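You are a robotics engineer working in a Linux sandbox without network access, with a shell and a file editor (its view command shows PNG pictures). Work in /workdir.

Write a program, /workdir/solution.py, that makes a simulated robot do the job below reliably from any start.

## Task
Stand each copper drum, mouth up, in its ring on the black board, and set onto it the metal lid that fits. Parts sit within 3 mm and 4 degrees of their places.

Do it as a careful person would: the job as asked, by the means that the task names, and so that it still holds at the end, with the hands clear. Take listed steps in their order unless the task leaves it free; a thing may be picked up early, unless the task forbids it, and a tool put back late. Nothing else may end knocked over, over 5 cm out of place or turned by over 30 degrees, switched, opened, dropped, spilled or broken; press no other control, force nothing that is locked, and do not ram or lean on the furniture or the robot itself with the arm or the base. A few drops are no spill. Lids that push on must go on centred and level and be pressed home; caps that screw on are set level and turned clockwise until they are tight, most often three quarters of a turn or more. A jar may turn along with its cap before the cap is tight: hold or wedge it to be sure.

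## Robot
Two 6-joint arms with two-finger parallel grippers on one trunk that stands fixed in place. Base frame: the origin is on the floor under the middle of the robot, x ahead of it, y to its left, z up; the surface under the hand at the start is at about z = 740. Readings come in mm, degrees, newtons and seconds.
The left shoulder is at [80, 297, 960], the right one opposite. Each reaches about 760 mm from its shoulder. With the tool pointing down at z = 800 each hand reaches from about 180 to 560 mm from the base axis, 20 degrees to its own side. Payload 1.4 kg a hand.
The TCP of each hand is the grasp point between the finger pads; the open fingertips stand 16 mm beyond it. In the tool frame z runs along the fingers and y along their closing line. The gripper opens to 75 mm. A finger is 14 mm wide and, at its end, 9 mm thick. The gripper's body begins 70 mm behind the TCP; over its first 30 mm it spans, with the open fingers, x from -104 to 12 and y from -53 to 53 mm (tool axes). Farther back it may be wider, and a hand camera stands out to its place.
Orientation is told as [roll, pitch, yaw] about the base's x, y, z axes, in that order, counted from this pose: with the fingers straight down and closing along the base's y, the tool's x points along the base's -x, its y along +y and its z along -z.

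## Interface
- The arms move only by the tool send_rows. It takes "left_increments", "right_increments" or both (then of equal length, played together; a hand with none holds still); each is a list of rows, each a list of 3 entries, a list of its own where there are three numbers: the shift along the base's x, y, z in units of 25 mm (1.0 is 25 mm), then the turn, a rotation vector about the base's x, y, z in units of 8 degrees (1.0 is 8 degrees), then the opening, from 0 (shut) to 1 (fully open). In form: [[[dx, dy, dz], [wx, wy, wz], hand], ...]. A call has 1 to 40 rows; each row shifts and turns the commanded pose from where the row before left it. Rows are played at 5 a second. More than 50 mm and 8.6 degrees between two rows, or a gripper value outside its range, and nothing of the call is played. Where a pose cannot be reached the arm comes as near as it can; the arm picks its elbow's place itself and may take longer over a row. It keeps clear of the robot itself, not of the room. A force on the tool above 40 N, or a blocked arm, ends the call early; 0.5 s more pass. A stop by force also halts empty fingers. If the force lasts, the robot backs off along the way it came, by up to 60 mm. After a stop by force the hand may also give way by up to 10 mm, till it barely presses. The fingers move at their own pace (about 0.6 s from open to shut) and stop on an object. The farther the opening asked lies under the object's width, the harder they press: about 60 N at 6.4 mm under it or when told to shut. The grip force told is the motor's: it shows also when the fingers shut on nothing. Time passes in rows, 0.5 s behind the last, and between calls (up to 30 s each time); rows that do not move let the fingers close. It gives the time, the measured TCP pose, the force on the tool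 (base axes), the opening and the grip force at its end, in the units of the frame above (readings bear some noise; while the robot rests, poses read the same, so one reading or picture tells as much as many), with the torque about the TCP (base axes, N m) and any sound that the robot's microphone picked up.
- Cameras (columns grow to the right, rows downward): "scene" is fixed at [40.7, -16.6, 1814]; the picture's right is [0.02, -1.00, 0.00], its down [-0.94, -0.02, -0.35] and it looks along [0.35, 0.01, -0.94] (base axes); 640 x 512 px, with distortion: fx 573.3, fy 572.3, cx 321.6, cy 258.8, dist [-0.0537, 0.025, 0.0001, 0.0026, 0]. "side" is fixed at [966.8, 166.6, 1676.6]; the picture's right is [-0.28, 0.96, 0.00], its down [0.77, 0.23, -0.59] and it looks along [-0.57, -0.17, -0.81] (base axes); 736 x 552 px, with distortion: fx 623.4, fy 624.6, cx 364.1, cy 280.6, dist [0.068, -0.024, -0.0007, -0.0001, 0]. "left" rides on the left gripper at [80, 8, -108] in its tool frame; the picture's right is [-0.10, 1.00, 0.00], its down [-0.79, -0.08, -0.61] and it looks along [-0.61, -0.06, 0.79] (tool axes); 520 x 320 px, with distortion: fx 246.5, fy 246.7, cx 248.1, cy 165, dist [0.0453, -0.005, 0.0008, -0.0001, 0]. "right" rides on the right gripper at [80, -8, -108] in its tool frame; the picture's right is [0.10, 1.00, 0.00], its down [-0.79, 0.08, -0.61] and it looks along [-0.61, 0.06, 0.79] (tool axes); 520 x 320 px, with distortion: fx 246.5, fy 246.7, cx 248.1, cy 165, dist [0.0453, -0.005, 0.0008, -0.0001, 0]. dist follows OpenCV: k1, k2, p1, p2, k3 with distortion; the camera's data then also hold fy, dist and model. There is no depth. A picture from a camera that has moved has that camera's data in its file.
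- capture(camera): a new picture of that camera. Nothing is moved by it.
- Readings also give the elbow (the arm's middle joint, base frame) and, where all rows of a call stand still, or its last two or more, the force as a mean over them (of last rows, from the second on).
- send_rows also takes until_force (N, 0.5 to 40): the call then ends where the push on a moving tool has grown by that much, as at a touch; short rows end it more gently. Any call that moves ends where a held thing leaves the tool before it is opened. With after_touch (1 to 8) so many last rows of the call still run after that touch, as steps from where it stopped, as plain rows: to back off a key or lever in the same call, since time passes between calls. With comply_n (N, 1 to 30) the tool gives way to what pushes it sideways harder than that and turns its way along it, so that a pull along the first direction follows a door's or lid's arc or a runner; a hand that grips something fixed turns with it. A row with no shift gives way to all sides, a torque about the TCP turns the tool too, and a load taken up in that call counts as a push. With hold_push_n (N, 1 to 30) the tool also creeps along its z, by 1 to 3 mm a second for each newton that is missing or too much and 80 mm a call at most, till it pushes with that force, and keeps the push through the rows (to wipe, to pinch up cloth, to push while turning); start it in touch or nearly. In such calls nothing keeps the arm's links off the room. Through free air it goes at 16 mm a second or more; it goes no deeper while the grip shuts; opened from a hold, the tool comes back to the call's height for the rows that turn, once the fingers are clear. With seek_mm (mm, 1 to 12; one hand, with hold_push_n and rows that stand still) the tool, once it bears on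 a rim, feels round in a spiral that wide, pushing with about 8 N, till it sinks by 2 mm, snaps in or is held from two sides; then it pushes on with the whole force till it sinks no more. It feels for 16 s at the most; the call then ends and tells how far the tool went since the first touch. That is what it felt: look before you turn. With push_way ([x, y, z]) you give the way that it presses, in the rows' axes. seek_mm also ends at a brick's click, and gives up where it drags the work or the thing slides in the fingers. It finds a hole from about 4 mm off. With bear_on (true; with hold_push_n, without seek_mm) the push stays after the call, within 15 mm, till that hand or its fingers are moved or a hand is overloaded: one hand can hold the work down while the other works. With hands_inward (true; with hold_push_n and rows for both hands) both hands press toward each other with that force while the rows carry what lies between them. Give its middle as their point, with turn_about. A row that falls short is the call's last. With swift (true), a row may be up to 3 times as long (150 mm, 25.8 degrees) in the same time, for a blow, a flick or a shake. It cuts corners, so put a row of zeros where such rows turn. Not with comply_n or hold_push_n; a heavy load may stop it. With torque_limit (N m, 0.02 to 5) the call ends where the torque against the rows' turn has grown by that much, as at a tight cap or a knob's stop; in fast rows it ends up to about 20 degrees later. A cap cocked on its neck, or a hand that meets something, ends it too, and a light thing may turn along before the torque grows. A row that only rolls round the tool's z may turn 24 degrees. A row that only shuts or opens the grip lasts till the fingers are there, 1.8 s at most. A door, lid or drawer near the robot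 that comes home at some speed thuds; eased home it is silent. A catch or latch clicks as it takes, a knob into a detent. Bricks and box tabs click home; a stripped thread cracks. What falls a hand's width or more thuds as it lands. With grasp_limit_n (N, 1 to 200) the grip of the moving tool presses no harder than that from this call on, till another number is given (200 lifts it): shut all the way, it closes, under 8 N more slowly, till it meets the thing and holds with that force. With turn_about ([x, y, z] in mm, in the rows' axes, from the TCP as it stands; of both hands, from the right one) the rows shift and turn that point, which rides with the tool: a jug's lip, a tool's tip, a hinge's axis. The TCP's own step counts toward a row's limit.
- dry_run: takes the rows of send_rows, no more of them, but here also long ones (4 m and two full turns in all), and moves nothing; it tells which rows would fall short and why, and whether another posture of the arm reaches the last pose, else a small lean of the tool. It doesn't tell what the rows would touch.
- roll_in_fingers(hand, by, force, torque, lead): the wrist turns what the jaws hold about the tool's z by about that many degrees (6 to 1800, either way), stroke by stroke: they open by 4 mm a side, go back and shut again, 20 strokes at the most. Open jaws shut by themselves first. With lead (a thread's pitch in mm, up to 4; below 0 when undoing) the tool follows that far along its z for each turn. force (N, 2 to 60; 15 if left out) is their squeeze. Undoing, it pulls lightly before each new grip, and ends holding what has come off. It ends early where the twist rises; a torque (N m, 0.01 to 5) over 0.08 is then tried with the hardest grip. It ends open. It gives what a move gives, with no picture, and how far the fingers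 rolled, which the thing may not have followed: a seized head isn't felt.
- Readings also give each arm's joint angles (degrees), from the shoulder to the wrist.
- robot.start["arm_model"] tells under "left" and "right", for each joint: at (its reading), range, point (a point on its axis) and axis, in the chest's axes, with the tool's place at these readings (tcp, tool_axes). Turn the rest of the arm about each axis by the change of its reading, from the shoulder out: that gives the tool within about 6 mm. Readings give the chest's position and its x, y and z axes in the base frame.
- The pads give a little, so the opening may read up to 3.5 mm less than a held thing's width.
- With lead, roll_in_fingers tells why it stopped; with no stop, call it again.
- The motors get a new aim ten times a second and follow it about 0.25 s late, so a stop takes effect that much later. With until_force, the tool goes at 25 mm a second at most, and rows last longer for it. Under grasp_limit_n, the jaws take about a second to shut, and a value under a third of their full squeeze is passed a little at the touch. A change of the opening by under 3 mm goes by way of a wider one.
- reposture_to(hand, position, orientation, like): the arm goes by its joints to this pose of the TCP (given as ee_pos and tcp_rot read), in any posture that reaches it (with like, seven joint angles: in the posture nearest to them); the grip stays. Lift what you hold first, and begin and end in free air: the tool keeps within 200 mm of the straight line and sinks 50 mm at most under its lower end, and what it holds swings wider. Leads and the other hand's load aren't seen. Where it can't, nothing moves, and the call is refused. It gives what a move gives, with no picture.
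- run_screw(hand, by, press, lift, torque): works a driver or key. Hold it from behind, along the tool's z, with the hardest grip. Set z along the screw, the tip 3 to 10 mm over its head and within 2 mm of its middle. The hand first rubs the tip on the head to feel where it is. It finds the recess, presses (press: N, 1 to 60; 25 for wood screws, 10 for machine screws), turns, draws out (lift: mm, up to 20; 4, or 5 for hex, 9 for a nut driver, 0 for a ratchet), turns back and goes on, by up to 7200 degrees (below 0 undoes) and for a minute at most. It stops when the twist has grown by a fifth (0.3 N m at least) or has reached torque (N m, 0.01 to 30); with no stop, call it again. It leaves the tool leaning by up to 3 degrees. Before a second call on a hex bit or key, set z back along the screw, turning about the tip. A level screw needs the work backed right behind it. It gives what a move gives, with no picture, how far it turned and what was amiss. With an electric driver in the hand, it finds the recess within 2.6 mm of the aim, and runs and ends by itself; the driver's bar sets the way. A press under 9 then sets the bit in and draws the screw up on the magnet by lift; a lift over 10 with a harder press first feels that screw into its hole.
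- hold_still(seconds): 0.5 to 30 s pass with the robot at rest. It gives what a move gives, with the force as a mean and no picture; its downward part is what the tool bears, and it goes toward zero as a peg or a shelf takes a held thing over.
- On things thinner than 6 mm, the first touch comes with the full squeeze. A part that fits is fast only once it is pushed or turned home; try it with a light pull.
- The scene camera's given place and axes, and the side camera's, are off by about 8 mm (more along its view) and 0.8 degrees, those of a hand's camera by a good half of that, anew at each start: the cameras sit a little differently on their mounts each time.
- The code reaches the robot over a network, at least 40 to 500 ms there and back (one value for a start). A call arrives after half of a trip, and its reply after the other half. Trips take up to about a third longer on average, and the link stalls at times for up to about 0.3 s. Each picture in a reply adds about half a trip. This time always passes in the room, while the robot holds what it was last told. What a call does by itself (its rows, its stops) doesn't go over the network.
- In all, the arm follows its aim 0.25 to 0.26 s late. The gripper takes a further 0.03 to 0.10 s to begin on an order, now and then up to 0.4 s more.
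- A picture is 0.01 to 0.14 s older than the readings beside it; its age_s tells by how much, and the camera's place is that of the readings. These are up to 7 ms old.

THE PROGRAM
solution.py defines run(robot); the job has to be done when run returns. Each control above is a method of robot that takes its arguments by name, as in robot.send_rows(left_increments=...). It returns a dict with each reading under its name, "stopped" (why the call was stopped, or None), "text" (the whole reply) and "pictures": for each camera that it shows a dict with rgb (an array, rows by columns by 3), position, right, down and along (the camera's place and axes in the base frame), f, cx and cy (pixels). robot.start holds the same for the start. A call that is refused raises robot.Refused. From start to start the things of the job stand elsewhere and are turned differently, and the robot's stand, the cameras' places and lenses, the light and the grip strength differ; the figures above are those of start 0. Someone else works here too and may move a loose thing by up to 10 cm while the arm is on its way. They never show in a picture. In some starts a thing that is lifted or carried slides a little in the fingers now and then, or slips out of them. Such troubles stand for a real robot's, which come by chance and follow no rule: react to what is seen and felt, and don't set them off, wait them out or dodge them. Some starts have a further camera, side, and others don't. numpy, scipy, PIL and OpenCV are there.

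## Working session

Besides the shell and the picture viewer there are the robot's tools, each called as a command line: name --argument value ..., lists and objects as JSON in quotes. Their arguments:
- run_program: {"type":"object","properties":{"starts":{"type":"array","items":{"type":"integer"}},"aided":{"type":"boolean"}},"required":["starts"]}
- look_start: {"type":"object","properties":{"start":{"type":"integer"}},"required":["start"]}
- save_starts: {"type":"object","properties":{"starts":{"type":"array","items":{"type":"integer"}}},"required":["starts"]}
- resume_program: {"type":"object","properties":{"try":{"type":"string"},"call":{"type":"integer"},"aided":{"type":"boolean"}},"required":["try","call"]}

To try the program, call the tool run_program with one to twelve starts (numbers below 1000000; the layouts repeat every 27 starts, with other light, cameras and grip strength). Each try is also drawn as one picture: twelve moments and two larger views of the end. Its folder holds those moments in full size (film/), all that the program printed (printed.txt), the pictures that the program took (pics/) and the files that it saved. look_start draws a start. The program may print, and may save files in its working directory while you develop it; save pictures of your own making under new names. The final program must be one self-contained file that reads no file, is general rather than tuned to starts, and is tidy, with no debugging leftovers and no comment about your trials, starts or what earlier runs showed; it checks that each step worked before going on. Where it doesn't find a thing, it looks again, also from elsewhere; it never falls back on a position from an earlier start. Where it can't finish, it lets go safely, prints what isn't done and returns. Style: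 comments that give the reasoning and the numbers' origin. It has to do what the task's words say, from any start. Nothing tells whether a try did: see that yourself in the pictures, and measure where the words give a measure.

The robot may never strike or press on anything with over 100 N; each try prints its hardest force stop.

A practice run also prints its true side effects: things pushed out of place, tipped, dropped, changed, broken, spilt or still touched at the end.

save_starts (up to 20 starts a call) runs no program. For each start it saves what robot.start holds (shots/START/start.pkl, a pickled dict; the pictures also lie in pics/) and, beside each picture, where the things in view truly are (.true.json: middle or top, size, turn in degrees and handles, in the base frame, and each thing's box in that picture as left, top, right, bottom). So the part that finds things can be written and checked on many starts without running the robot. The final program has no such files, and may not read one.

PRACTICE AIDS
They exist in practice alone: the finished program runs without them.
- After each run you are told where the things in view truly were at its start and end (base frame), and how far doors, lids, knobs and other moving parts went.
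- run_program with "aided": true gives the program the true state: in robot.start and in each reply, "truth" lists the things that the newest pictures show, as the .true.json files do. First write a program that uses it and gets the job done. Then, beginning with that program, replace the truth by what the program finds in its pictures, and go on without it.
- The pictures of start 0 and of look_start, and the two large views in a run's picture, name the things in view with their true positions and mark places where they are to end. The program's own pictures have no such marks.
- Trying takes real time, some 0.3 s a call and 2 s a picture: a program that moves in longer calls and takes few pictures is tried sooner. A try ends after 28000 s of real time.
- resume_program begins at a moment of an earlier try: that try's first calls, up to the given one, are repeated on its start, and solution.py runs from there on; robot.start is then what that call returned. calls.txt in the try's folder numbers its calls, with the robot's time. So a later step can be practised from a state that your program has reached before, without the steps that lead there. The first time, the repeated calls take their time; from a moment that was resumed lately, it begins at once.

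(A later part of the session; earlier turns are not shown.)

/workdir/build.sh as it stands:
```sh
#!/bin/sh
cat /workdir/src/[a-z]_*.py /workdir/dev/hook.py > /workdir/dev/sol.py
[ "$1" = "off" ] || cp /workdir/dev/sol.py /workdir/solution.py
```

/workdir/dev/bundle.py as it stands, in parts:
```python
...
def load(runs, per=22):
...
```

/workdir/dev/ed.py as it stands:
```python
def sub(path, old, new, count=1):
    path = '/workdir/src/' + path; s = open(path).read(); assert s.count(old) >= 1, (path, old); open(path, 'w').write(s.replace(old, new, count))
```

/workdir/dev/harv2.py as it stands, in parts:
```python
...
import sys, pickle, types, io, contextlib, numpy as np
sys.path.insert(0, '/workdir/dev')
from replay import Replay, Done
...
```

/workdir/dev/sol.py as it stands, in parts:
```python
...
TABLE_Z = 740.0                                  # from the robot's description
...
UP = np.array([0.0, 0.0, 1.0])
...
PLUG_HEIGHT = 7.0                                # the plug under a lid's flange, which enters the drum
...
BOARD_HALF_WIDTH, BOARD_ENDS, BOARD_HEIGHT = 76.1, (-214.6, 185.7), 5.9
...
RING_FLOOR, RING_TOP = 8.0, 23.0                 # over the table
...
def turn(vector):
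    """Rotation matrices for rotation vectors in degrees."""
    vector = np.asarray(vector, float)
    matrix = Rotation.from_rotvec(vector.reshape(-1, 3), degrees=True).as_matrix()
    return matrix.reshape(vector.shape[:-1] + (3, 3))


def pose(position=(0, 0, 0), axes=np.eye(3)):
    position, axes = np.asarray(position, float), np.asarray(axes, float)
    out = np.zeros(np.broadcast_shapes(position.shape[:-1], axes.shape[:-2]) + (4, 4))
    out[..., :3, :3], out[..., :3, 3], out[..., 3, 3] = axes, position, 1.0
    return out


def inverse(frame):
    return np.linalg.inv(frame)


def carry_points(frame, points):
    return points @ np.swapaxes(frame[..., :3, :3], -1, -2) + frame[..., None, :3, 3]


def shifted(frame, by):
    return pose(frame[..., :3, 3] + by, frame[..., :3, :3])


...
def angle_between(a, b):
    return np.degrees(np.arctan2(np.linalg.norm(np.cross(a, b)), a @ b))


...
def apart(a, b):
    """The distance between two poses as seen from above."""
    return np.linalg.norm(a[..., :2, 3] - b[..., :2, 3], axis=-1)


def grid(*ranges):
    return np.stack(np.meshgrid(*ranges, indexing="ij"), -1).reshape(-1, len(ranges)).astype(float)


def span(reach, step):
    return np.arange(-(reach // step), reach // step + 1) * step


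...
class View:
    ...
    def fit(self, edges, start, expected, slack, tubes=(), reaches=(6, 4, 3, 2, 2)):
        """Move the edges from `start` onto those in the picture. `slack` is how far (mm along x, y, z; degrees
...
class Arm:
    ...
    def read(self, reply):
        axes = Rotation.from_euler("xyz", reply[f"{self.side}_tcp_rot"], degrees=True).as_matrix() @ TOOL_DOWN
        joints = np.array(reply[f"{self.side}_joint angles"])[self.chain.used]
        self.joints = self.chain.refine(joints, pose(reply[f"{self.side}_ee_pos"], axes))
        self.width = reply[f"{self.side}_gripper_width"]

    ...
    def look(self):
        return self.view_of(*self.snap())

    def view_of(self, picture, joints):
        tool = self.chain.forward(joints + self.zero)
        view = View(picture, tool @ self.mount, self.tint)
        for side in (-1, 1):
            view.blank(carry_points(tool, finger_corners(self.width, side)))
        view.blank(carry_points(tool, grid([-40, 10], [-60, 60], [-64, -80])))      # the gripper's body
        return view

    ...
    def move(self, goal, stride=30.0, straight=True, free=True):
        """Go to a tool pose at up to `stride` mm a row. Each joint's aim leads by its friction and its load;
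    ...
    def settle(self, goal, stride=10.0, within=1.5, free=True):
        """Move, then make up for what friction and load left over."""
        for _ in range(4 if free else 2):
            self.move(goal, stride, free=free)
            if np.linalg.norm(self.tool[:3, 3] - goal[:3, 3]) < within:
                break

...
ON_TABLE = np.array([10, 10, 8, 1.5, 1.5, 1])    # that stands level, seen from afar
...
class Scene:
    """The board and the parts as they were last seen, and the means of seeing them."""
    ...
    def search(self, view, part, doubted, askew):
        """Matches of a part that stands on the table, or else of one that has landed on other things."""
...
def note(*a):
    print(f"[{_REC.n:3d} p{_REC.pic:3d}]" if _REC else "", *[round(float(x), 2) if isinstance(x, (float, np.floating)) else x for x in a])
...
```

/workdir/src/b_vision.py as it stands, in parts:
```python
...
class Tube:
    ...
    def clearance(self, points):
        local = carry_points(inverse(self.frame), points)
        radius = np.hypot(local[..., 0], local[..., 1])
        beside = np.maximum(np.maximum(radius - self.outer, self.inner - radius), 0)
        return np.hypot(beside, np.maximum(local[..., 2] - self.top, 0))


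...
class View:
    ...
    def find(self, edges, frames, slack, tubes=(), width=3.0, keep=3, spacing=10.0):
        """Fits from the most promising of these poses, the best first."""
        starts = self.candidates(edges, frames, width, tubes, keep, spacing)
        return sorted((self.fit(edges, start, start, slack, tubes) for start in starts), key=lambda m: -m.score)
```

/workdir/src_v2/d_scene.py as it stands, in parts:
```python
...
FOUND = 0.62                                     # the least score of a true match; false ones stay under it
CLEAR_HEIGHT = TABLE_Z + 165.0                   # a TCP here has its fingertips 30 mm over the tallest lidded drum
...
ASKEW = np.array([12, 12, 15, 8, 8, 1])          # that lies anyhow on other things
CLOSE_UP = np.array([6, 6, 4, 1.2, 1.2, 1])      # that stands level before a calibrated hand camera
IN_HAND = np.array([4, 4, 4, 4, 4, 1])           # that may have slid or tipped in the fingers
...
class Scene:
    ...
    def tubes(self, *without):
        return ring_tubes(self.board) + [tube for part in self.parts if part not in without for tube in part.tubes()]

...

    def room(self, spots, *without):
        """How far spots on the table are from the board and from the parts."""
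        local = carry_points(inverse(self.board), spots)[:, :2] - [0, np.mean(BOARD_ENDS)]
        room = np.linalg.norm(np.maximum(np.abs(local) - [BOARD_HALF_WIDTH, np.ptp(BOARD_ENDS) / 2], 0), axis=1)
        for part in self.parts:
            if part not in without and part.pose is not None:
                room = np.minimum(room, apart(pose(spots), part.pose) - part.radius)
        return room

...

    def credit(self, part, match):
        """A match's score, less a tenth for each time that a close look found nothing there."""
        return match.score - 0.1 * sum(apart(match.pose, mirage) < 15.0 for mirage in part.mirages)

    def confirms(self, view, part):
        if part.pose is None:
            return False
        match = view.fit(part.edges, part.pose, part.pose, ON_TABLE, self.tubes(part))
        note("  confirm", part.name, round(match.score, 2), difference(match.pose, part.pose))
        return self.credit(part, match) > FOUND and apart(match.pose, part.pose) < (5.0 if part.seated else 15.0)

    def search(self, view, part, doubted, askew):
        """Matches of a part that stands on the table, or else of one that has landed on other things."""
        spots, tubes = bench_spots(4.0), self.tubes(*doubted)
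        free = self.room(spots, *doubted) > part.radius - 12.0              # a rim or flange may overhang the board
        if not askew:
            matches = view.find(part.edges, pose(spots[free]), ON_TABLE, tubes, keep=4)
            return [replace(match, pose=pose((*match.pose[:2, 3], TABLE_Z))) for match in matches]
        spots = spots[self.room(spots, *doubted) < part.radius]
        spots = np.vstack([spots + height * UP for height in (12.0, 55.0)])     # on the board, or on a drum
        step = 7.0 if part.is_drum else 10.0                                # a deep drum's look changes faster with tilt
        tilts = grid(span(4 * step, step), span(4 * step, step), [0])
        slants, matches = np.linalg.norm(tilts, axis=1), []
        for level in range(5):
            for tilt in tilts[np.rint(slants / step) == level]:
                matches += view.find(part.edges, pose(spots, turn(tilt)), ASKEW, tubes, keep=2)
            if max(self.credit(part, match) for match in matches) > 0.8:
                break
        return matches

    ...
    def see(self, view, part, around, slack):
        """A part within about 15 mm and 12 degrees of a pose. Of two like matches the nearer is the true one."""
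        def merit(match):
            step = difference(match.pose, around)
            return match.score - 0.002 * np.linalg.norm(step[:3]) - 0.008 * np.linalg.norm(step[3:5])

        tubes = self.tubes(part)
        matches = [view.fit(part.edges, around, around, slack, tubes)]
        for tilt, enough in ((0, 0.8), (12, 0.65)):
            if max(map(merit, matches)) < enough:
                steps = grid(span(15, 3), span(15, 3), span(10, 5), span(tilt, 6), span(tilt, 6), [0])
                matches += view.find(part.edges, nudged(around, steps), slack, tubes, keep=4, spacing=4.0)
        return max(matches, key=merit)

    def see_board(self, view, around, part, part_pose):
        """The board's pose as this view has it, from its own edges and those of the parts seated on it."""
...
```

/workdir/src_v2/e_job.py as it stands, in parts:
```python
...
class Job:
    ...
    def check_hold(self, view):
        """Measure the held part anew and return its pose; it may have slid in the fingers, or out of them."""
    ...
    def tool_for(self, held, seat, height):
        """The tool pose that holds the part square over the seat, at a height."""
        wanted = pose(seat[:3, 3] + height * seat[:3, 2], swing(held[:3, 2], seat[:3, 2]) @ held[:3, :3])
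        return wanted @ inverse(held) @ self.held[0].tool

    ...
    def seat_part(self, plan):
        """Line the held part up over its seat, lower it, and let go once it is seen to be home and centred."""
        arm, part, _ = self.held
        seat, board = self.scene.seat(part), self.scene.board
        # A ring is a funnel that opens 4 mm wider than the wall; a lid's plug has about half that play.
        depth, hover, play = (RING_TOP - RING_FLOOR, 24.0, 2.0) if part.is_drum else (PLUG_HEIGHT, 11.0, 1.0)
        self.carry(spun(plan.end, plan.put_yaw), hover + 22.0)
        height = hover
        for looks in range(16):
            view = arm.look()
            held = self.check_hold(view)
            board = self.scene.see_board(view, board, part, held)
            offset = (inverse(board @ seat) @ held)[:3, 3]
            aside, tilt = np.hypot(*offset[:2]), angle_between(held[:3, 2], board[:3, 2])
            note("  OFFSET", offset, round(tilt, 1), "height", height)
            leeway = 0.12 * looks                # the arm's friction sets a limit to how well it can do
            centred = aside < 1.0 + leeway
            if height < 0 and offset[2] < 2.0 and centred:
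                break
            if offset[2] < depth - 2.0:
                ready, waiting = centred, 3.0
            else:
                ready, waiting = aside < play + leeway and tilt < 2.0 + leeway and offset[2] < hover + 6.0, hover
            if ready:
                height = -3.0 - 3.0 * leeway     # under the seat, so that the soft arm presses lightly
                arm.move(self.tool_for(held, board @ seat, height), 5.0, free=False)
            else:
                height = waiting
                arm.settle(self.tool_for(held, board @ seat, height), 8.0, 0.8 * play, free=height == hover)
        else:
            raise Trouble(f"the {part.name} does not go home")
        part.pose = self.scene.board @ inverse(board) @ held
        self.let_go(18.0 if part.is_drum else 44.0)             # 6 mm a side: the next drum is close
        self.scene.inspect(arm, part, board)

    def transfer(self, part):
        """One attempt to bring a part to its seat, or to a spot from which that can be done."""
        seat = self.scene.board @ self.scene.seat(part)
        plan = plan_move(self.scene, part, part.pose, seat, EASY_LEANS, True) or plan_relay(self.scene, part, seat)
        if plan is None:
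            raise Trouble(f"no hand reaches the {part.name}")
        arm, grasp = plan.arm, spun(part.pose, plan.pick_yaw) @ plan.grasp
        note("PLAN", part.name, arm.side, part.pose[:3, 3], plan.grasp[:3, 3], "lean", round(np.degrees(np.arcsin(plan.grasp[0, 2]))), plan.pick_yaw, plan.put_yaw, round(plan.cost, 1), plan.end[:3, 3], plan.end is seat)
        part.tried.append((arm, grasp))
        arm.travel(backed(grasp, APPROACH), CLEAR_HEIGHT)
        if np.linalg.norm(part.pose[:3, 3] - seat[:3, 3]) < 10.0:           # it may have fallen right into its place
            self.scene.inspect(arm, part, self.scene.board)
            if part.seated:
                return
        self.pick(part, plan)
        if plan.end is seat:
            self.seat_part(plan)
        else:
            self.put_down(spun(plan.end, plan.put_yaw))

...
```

```bash
cd /workdir && cat > /tmp/e1.py <<'EOF'
import sys; sys.path.insert(0,'/workdir/dev')
from ed import sub
sub('e_job.py', '''        height = hover
        for looks in range(16):
            view = arm.look()
            held = self.check_hold(view)
            board = self.scene.see_board(view, board, part, held)
            offset = (inverse(board @ seat) @ held)[:3, 3]
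            aside, tilt = np.hypot(*offset[:2]), angle_between(held[:3, 2], board[:3, 2])
            note("  OFFSET", offset, round(tilt, 1), "height", height)
            leeway = 0.12 * looks                # the arm's friction sets a limit to how well it can do
            centred = aside < 1.0 + leeway
            if height < 0 and offset[2] < 2.0 and centred:
                break
            if offset[2] < depth - 2.0:
                ready, waiting = centred, 3.0
            else:
                ready, waiting = aside < play + leeway and tilt < 2.0 + leeway and offset[2] < hover + 6.0, hover
            if ready:
                height = -3.0 - 3.0 * leeway     # under the seat, so that the soft arm presses lightly
                arm.move(self.tool_for(held, board @ seat, height), 5.0, free=False)
            else:
                height = waiting
                arm.settle(self.tool_for(held, board @ seat, height), 8.0, 0.8 * play, free=height == hover)
        else:
''', '''        height, aim = hover, np.zeros(2)
        for looks in range(20):
            view = arm.look()
            held = self.check_hold(view)
            board = self.scene.see_board(view, board, part, held)
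            offset = inverse(board @ seat) @ held
            aside, above, tilt = offset[:2, 3], offset[2, 3], angle_between(offset[:3, 2], UP)
            note("  OFFSET", offset[:3, 3], round(tilt, 1), "height", height, "aim", aim)
            leeway = 0.1 * looks                 # the arm's friction sets a limit to how well it can do
            if height < 0:
                if above < 2.3 and np.linalg.norm(aside) < 1.2 + leeway:
                    break
                # The way down drifts alike each time, so aim against that; and a part caught on one side
                # leans toward the hole, by a degree for about 0.4 mm that it has to go.
                aim = np.clip(aim - 0.6 * aside + 0.4 * np.degrees(offset[:2, 2]), -2.5, 2.5)
                height = 3.0 if above < 2.3 else hover
            elif np.linalg.norm(aside - aim) < play + leeway and tilt < 2.0 + leeway and above < height + 6.0:
                height = -3.0 - 2.0 * leeway     # under the seat, so that the soft arm presses lightly
            goal = self.tool_for(held, board @ seat @ pose((*aim, 0)), height)
            if height == hover:
                arm.settle(goal, 8.0, play)
            else:
                arm.move(goal, 5.0, free=False)
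        else:
''')
sub('e_job.py', '''        depth, hover, play = (RING_TOP - RING_FLOOR, 24.0, 2.0) if part.is_drum else (PLUG_HEIGHT, 11.0, 1.0)
''', '''        hover, play = (RING_TOP - RING_FLOOR + 9.0, 2.0) if part.is_drum else (PLUG_HEIGHT + 4.0, 1.0)
''')
sub('d_scene.py', '''    def credit(self, part, match):
        """A match's score, less a tenth for each time that a close look found nothing there."""
        return match.score - 0.1 * sum(apart(match.pose, mirage) < 15.0 for mirage in part.mirages)
''', '''    def credit(self, part, match):
        """A match's score, less a tenth for each time that a close look found nothing there."""
        return match.score - 0.1 * sum(apart(match.pose, mirage) < 15.0 for mirage in part.mirages)

    def unrest(self, part, frame, doubted):
        """How far (mm) a part at this pose would float over all that could bear it, or be sunk in something."""
        disc = grid(span(part.radius, 4.0), span(part.radius, 4.0), [0])
        underside = carry_points(frame, disc[np.linalg.norm(disc, axis=1) < part.radius - 4.0])

        def gap(tubes, margin):
            level = np.full(len(underside), TABLE_Z)
            for tube in tubes:
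                radius = apart(pose(underside), tube.frame)
                over = (radius < tube.outer + margin) & (radius > tube.inner - margin if tube.inner else True)
                level[over] = np.maximum(level[over], tube.frame[2, 3] + tube.top)
            return (underside[:, 2] - level).min()

        return max(0.0, gap(self.tubes(part), 6.0), -gap(self.tubes(*doubted), -6.0))
''')
EOF
python3 /tmp/e1.py && ./build.sh off && cat dev/harv2.py && sed -n 1,40p dev/ov.py
```

```text
"""harv2.py RUN... : replay, keep every fixed view with the scene's state after the survey -> RUN/fixed.pkl"""
import sys, pickle, types, io, contextlib, numpy as np
sys.path.insert(0, '/workdir/dev')
from replay import Replay, Done
def harvest(run):
    mod = types.ModuleType('sol_replay'); sys.modules['sol_replay'] = mod
    exec(compile(open(run + '/solution.py').read(), 'solution.py', 'exec'), mod.__dict__)
    V = mod.View; init = V.__init__; out = []; cur = []
    def i2(self, picture, *a, **k): init(self, picture, *a, **k); self.picture = picture
    V.__init__ = i2
    fv = mod.Scene.fixed_view; sv = mod.Scene.survey
    def f2(self, name):
        v = fv(self, name); cur.append(dict(file=v.picture['file'], cam={k: x for k, x in v.picture.items() if k != 'rgb'}, placement=v.placement, tint=v.tint, free=np.packbits(v.free), call=mod._REC.n)); return v
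    def s2(self):
        cur.clear(); sv(self)
        for c in cur: out.append(dict(c, board=self.board, parts={p.name: (p.pose, p.seated) for p in self.parts}))
    mod.Scene.fixed_view, mod.Scene.survey = f2, s2
    with contextlib.redirect_stdout(io.StringIO()):
        try: mod.run(Replay(run))
        except Done as e: print('done', e, file=sys.stderr)
    pickle.dump(out, open(run + '/fixed.pkl', 'wb')); return out
for r in sys.argv[1:]: print(r, len(harvest(r)))
import sys, pickle, os; sys.path.insert(0, '/workdir/dev')
from sol import *
import replay
def fits(run):
    return pickle.load(open(run + '/fits.pkl', 'rb')) if os.path.exists(run + '/fits.pkl') else replay.harvest(run)
def view_of(f):
    rgb = cv2.imread(f['file'])[..., ::-1]; v = View({**f['cam'], 'rgb': rgb}, f['placement'], f['tint'])
    v.free = np.unpackbits(f['free'])[:rgb.shape[0] * rgb.shape[1]].reshape(rgb.shape[:2]); return v
def edges_of(f):
    if f['name'] == 'board': return board_edges()
    s, k = f['name'].split(); return Part(k, SIZES.index(s)).edges
def draw(f, frame=None, S=3, v=None, e=None):
    v = v or view_of(f); e = e or edges_of(f); frame = f['pose'] if frame is None else frame
    e = e[v.showing(e, frame, [Tube(*t) for t in f['tubes']])]
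    img = cv2.resize(cv2.imread(f['file']), None, fx=S, fy=S, interpolation=cv2.INTER_CUBIC)
    P = v.project(carry_points(frame, e.point))
    if not len(P): return img
    found, n, clear = v.trace(e, frame, 2); ok = clear & (np.abs(((P - found) * n).sum(1)) < .9)
    for p, o, c in zip(P, ok, clear):
        cv2.circle(img, tuple(np.rint((p + .5) * S * 4 - 2).astype(int)), 6, (0, 255, 0) if o else (0, 255, 255) if c else (0, 0, 255), -1, cv2.LINE_AA, 2)
    lo = np.maximum((P.min(0) - 22) * S, 0).astype(int); hi = ((P.max(0) + 22) * S).astype(int)
    img = img[lo[1]:hi[1], lo[0]:hi[0]].copy()
    cv2.putText(img, f"{f['call']} {f['name']} {f['score']:.2f}", (3, 14), 0, .5, (255, 255, 0), 1)
    return img
def sheet(imgs, path, cols=3, w=520, h=440):
    cells = []
    for im in imgs:
        k = min(w / im.shape[1], h / im.shape[0]); im = cv2.resize(im, None, fx=k, fy=k, interpolation=cv2.INTER_AREA)
        c = np.zeros((h, w, 3), np.uint8); c[:im.shape[0], :im.shape[1]] = im[:h, :w]; cells.append(c)
    while len(cells) % cols: cells.append(np.zeros((h, w, 3), np.uint8))
    cv2.imwrite(path, np.vstack([np.hstack(cells[i:i + cols]) for i in range(0, len(cells), cols)]))
if __name__ == '__main__':
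    F = fits(sys.argv[1]); want = sys.argv[2:]
    sel = [f for w in want for f in F if f['call'] == int(w.split(':')[0]) and (':' not in w or w.split(':')[1] in f['name'])]
    sheet([draw(f) for f in sel], '/tmp/m.png', cols=3 if len(sel) > 4 else 2, w=520 if len(sel) > 4 else 700, h=440 if len(sel) > 4 else 520)
```

```bash
cd /workdir && cat > dev/evals.py <<'EOF'
"""pretend the newest seated part is lost: does the askew search find it?"""
import sys, pickle, time; sys.path.insert(0, '/workdir/dev')
import sol; from sol import *
import ov
sol.note = lambda *a: None
class R: start = {'pictures': {}}
for r in sys.argv[1:]:
    done = set(); o = r[-6:]; empt = []; conf = []
    for f in pickle.load(open(r + '/fixed.pkl', 'rb')):
        sc = Scene(R, []); sc.board = f['board']; v = ov.view_of(f)
        for p in sc.parts: p.pose, p.seated = f['parts'][p.name]
        for p in sc.drums:
            seat = sc.board @ sc.seat(p); l = sc.lids[p.size]
            if not p.seated and p.pose is not None and apart(p.pose, seat) > 50: empt.append(v.fit(p.edges, seat, seat, ON_TABLE, sc.tubes(p)).score)
            if p.seated and not l.seated: conf.append(v.fit(p.edges, p.pose, p.pose, ON_TABLE, sc.tubes(p)).score)
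        for p in sc.parts:
            if p.seated and p.name not in done and 'scene' in f['file']:
                done.add(p.name); true = p.pose; p.seated = False; t = time.process_time(); p.pose = None
                M = sc.search(v, p, [p], True); U = [sc.unrest(p, m.pose, [p]) for m in M]; p.pose = true; p.seated = True
                o += f'\n  {p.name} {time.process_time() - t:.0f}s'
                seen = []
                for m, u in sorted(zip(M, U), key=lambda m: -m[0].score):
                    if m.score < .58 or any(np.linalg.norm((m.pose - s)[:3, 3]) < 4 for s in seen): continue
                    seen.append(m.pose); d = np.linalg.norm((m.pose - true)[:3, 3])
                    o += f' | {"T" if d < 15 else "f"} {m.score:.2f} u{u:.0f} d{d:.0f} t{angle_between(m.pose[:3, 2], UP):.0f}'
    print(o, '\n  empty max', round(max(empt), 2), 'confirm', np.round(sorted(conf)[:5], 2), flush=True)
EOF
ls runs/*/fixed.pkl; (OMP_NUM_THREADS=1 python3 dev/evals.py runs/011_start2 runs/011_start3 runs/011_start4 > /tmp/a.txt 2>&1 &  OMP_NUM_THREADS=1 python3 dev/evals.py runs/011_start6 runs/011_start7 runs/011_start8 > /tmp/b.txt 2>&1; wait); cut -c1-200 /tmp/a.txt /tmp/b.txt
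```

```text
runs/010_start1/fixed.pkl
runs/010_start5/fixed.pkl
runs/011_start2/fixed.pkl
runs/011_start3/fixed.pkl
runs/011_start4/fixed.pkl
runs/011_start6/fixed.pkl
runs/011_start7/fixed.pkl
runs/011_start8/fixed.pkl
start2
  small drum 8s | f 0.82 u20 d38 t3 | T 0.76 u0 d11 t1 | f 0.65 u18 d494 t7
  medium drum 1s | T 0.82 u0 d3 t0
  large drum 1s | T 0.88 u0 d4 t1 | f 0.74 u59 d77 t3
  large lid 1s | T 0.86 u0 d7 t0 | f 0.61 u0 d46 t0
  medium lid 1s | T 0.81 u0 d4 t1 | f 0.79 u0 d42 t1
  small lid 1s | T 0.93 u0 d1 t0 | f 0.80 u0 d38 t1 
  empty max 0.21 confirm [0.7 0.8 0.8 0.8 0.8]
start3
  small drum 1s | f 0.84 u9 d27 t3 | T 0.75 u0 d9 t2
  medium drum 1s | f 0.89 u0 d16 t2 | T 0.88 u0 d4 t1
  large drum 1s | T 0.90 u0 d12 t1 | T 0.88 u0 d5 t1
  large lid 1s | T 0.80 u0 d8 t1 | f 0.65 u0 d48 t3
  medium lid 1s | T 0.94 u0 d2 t0 | f 0.69 u0 d42 t2
  small lid 1s | T 0.92 u0 d1 t0 | f 0.80 u0 d36 t2 
  empty max 0.22 confirm [0.8 0.8 0.8 0.8 0.8]
start4
  small drum 8s | f 0.82 u11 d26 t2 | T 0.81 u0 d9 t1 | f 0.72 u15 d31 t3 | f 0.61 u15 d383 t4
  medium drum 1s | f 0.89 u0 d15 t2 | T 0.85 u0 d7 t1
  large drum 1s | T 0.89 u0 d12 t2 | T 0.88 u0 d6 t1
  large lid 1s | T 0.82 u0 d8 t0 | f 0.61 u0 d44 t1
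  medium lid 1s | T 0.94 u0 d3 t2 | f 0.73 u0 d33 t1
  small lid 1s | T 0.92 u0 d1 t2 | f 0.78 u0 d33 t0 
  empty max 0.18 confirm [0.6 0.7 0.8 0.8 0.8]
start6
  small drum 1s | T 0.84 u17 d11 t3
  medium drum 1s | T 0.87 u0 d4 t1
  large drum 1s | f 0.85 u4 d20 t2 | T 0.66 u0 d4 t1
  large lid 1s | T 0.80 u0 d11 t1 | f 0.70 u0 d52 t2
  medium lid 1s | T 0.90 u0 d2 t1 | f 0.81 u0 d42 t1
  small lid 1s | T 0.93 u0 d4 t0 | f 0.83 u0 d30 t1 
  empty max 0.3 confirm [0.6 0.8 0.8 0.8 0.8]
start7
  small drum 59s | f 0.75 u54 d70 t3 | f 0.75 u46 d64 t6 | f 0.75 u24 d37 t8 | f 0.73 u38 d54 t7 | f 0.72 u49 d67 t8 | T 0.72 u0 d3 t2 | f 0.71 u32 d47 t5 | T 0.69 u0 d9 t3 | f 0.68 u54 d72 t6 | f 0.6
  medium drum 1s | T 0.80 u0 d7 t2 | f 0.77 u12 d27 t3
  large drum 1s | f 0.88 u4 d20 t2 | T 0.83 u0 d8 t2
  large lid 1s | T 0.80 u0 d10 t0 | f 0.73 u0 d50 t2
  medium lid 1s | T 0.94 u0 d3 t1 | f 0.75 u0 d41 t0
  small lid 1s | T 0.94 u0 d5 t2 | f 0.85 u0 d25 t2 
  empty max 0.27 confirm [0.  0.  0.7 0.7 0.7]
start8
  small drum 1s | f 0.80 u9 d24 t2 | T 0.80 u0 d9 t1
  medium drum 1s | f 0.86 u3 d18 t2 | T 0.81 u0 d7 t1
  large drum 1s | T 0.90 u0 d13 t2 | T 0.88 u0 d7 t1
  large lid 1s | T 0.88 u0 d5 t2 | f 0.62 u0 d45 t1
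  medium lid 1s | T 0.94 u0 d1 t1 | f 0.65 u0 d34 t1
  small lid 1s | T 0.92 u0 d1 t1 | f 0.80 u0 d32 t0 
  empty max 0.8 confirm [0.  0.  0.6 0.6 0.7]
```

```bash
cd /workdir && cat > /tmp/e1.py <<'EOF'
import sys,re; sys.path.insert(0,'/workdir/dev')
from ed import sub
s=open('/workdir/src/d_scene.py').read()
a=s.index('    def unrest('); b=s.index('    def confirms(')
s=s[:a]+'''    def at_rest(self, view, part, frame):
        """From afar, depth is unsure: the farthest pose along the line of sight that is not sunk in anything."""
        sight = frame[:3, 3] - view.eye
        frames = shifted(frame, np.outer((np.arange(TABLE_Z, CLEAR_HEIGHT, 2.0) - frame[2, 3]) / sight[2], sight))
        disc = grid(span(part.radius, 4.0), span(part.radius, 4.0), [0])
        underside = carry_points(frames, disc[np.linalg.norm(disc, axis=1) < part.radius - 4.0])
        sunk = underside[..., 2] < TABLE_Z + BOARD_HEIGHT * (self.off_board(underside) == 0) - 1.0
        for tube in self.tubes(part):
            sunk |= tube.clearance(underside) == 0
        return frames[sunk.any(1).argmin()]

'''+s[b:]
open('/workdir/src/d_scene.py','w').write(s)
sub('d_scene.py','''    def room(self, spots, *without):
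        """How far spots on the table are from the board and from the parts."""
        local = carry_points(inverse(self.board), spots)[:, :2] - [0, np.mean(BOARD_ENDS)]
        room = np.linalg.norm(np.maximum(np.abs(local) - [BOARD_HALF_WIDTH, np.ptp(BOARD_ENDS) / 2], 0), axis=1)
''','''    def off_board(self, spots):
        local = carry_points(inverse(self.board), spots)[..., :2] - [0, np.mean(BOARD_ENDS)]
        return np.linalg.norm(np.maximum(np.abs(local) - [BOARD_HALF_WIDTH, np.ptp(BOARD_ENDS) / 2], 0), axis=-1)

    def room(self, spots, *without):
        """How far spots on the table are from the board and from the parts."""
        room = self.off_board(spots)
''')
sub('d_scene.py','''                matches += view.find(part.edges, pose(spots, turn(tilt)), ASKEW, tubes, keep=2)
''','''                for match in view.find(part.edges, pose(spots, turn(tilt)), ASKEW, tubes, keep=2):
                    resting = self.at_rest(view, part, match.pose)
                    matches.append(view.fit(part.edges, resting, resting, RESTING, tubes))
''')
sub('d_scene.py','''CLOSE_UP =''','''RESTING = np.array([12, 12, 2, 8, 8, 1])         # of which it is known what bears it
CLOSE_UP =''')
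EOF
python3 /tmp/e1.py && ./build.sh off && sed -i 's/U = \[sc.unrest(p, m.pose, \[p\]) for m in M\]/U = [m.pose[2, 3] - true[2, 3] for m in M]/' dev/evals.py && (OMP_NUM_THREADS=1 python3 dev/evals.py runs/011_start2 runs/011_start3 runs/011_start4 > /tmp/a.txt 2>&1 &  OMP_NUM_THREADS=1 python3 dev/evals.py runs/011_start6 runs/011_start7 runs/011_start8 > /tmp/b.txt 2>&1; wait); cut -c1-200 /tmp/a.txt /tmp/b.txt
```

```text
start2
  small drum 78s | T 0.75 u-2 d2 t0 | f 0.65 u54 d495 t11 | f 0.65 u54 d500 t13 | f 0.63 u54 d496 t2 | f 0.63 u50 d496 t1 | f 0.61 u46 d500 t11 | f 0.61 u48 d504 t18 | f 0.61 u48 d495 t12 | f 0.59 u44
  medium drum 1s | T 0.81 u-2 d2 t0
  large drum 1s | T 0.87 u0 d1 t1
  large lid 1s | T 0.94 u8 d9 t4
  medium lid 1s | T 0.94 u9 d9 t2
  small lid 1s | T 0.94 u9 d10 t1 
  empty max 0.21 confirm [0.7 0.8 0.8 0.8 0.8]
start3
  small drum 1s | T 0.82 u0 d1 t1
  medium drum 1s | T 0.87 u0 d1 t1
  large drum 1s | T 0.87 u0 d1 t1
  large lid 1s | T 0.92 u8 d9 t3
  medium lid 1s | T 0.94 u8 d9 t2
  small lid 1s | T 0.93 u9 d9 t2 
  empty max 0.22 confirm [0.8 0.8 0.8 0.8 0.8]
start4
  small drum 76s | T 0.79 u-2 d2 t0 | T 0.78 u12 d12 t2 | f 0.61 u12 d17 t16 | f 0.61 u16 d21 t20 | f 0.61 u54 d387 t13 | f 0.60 u48 d384 t4 | f 0.59 u46 d394 t23 | f 0.59 u18 d24 t23
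  medium drum 1s | T 0.82 u1 d1 t1
  large drum 1s | T 0.84 u1 d1 t1
  large lid 1s | T 0.94 u8 d8 t4
  medium lid 1s | T 0.94 u8 d8 t5
  small lid 1s | T 0.94 u9 d9 t2 
  empty max 0.18 confirm [0.6 0.7 0.8 0.8 0.8]
start6
  small drum 9s | T 0.80 u0 d1 t2
  medium drum 1s | T 0.85 u-2 d2 t1
  large drum 81s | f 0.85 u17 d18 t1 | T 0.79 u12 d13 t1 | f 0.79 u21 d23 t3 | T 0.72 u8 d8 t1 | T 0.71 u-2 d2 t0 | T 0.71 u4 d4 t1
  large lid 1s | T 0.91 u9 d10 t1
  medium lid 1s | T 0.91 u9 d9 t1
  small lid 1s | T 0.93 u9 d9 t2 
  empty max 0.3 confirm [0.6 0.8 0.8 0.8 0.8]
start7
  small drum 78s | T 0.73 u2 d3 t3 | f 0.63 u44 d508 t41 | T 0.62 u14 d14 t15 | T 0.61 u8 d9 t13 | f 0.59 u38 d490 t15
  medium drum 22s | f 0.82 u16 d16 t3 | T 0.80 u0 d1 t2
  large drum 1s | T 0.86 u0 d1 t1
  large lid 1s | T 0.94 u9 d9 t1
  medium lid 1s | T 0.94 u9 d9 t2
  small lid 1s | T 0.94 u9 d9 t2 
  empty max 0.27 confirm [0.  0.  0.7 0.7 0.7]
start8
  small drum 1s | T 0.81 u-2 d2 t0
  medium drum 41s | T 0.85 u12 d12 t1 | T 0.81 u4 d4 t1 | T 0.78 u-1 d1 t1 | f 0.66 u16 d21 t16 | f 0.63 u14 d17 t12 | f 0.58 u42 d362 t20
  large drum 1s | T 0.86 u1 d1 t1
  large lid 1s | T 0.94 u8 d9 t4
  medium lid 1s | T 0.94 u8 d8 t4
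  small lid 1s | T 0.92 u9 d9 t2 
  empty max 0.8 confirm [0.  0.  0.6 0.6 0.7]
```

```bash
cd /workdir && cat > /tmp/e1.py <<'EOF'
import sys,re; sys.path.insert(0,'/workdir/dev')
from ed import sub
sub('d_scene.py','< part.radius - 4.0])','< part.radius - 8.0])')
sub('d_scene.py','for match in matches) > 0.8:','for match in matches) > FOUND + 0.1:')
sub('d_scene.py','''        return self.credit(part, match) > FOUND and apart(match.pose, part.pose) < (5.0 if part.seated else 15.0)
''','''        # A ring hides much of its drum, but an empty one scores under 0.3.
        least, farthest = (0.5, 5.0) if part.seated else (FOUND, 15.0)
        return self.credit(part, match) > least and apart(match.pose, part.pose) < farthest
''')
sub('d_scene.py','''        for tilt, enough in ((0, 0.8), (12, 0.65)):
            if max(map(merit, matches)) < enough:
                steps = grid(span(15, 3), span(15, 3), span(10, 5), span(tilt, 6), span(tilt, 6), [0])
''','''        for height, tilt, enough in ((10, 0, 0.8), (20, 12, 0.65)):
            if max(map(merit, matches)) < enough:
                steps = grid(span(15, 3), span(15, 3), span(height, 5), span(tilt, 6), span(tilt, 6), [0])
''')
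sub('e_job.py','''        if np.linalg.norm(part.pose[:3, 3] - seat[:3, 3]) < 10.0:           # it may''','''        if apart(part.pose, seat) < 12.0:                       # it may''')
EOF
python3 /tmp/e1.py && ./build.sh && python3 -c "import ast;ast.parse(open('solution.py').read())"
```

```text
(no output)
```

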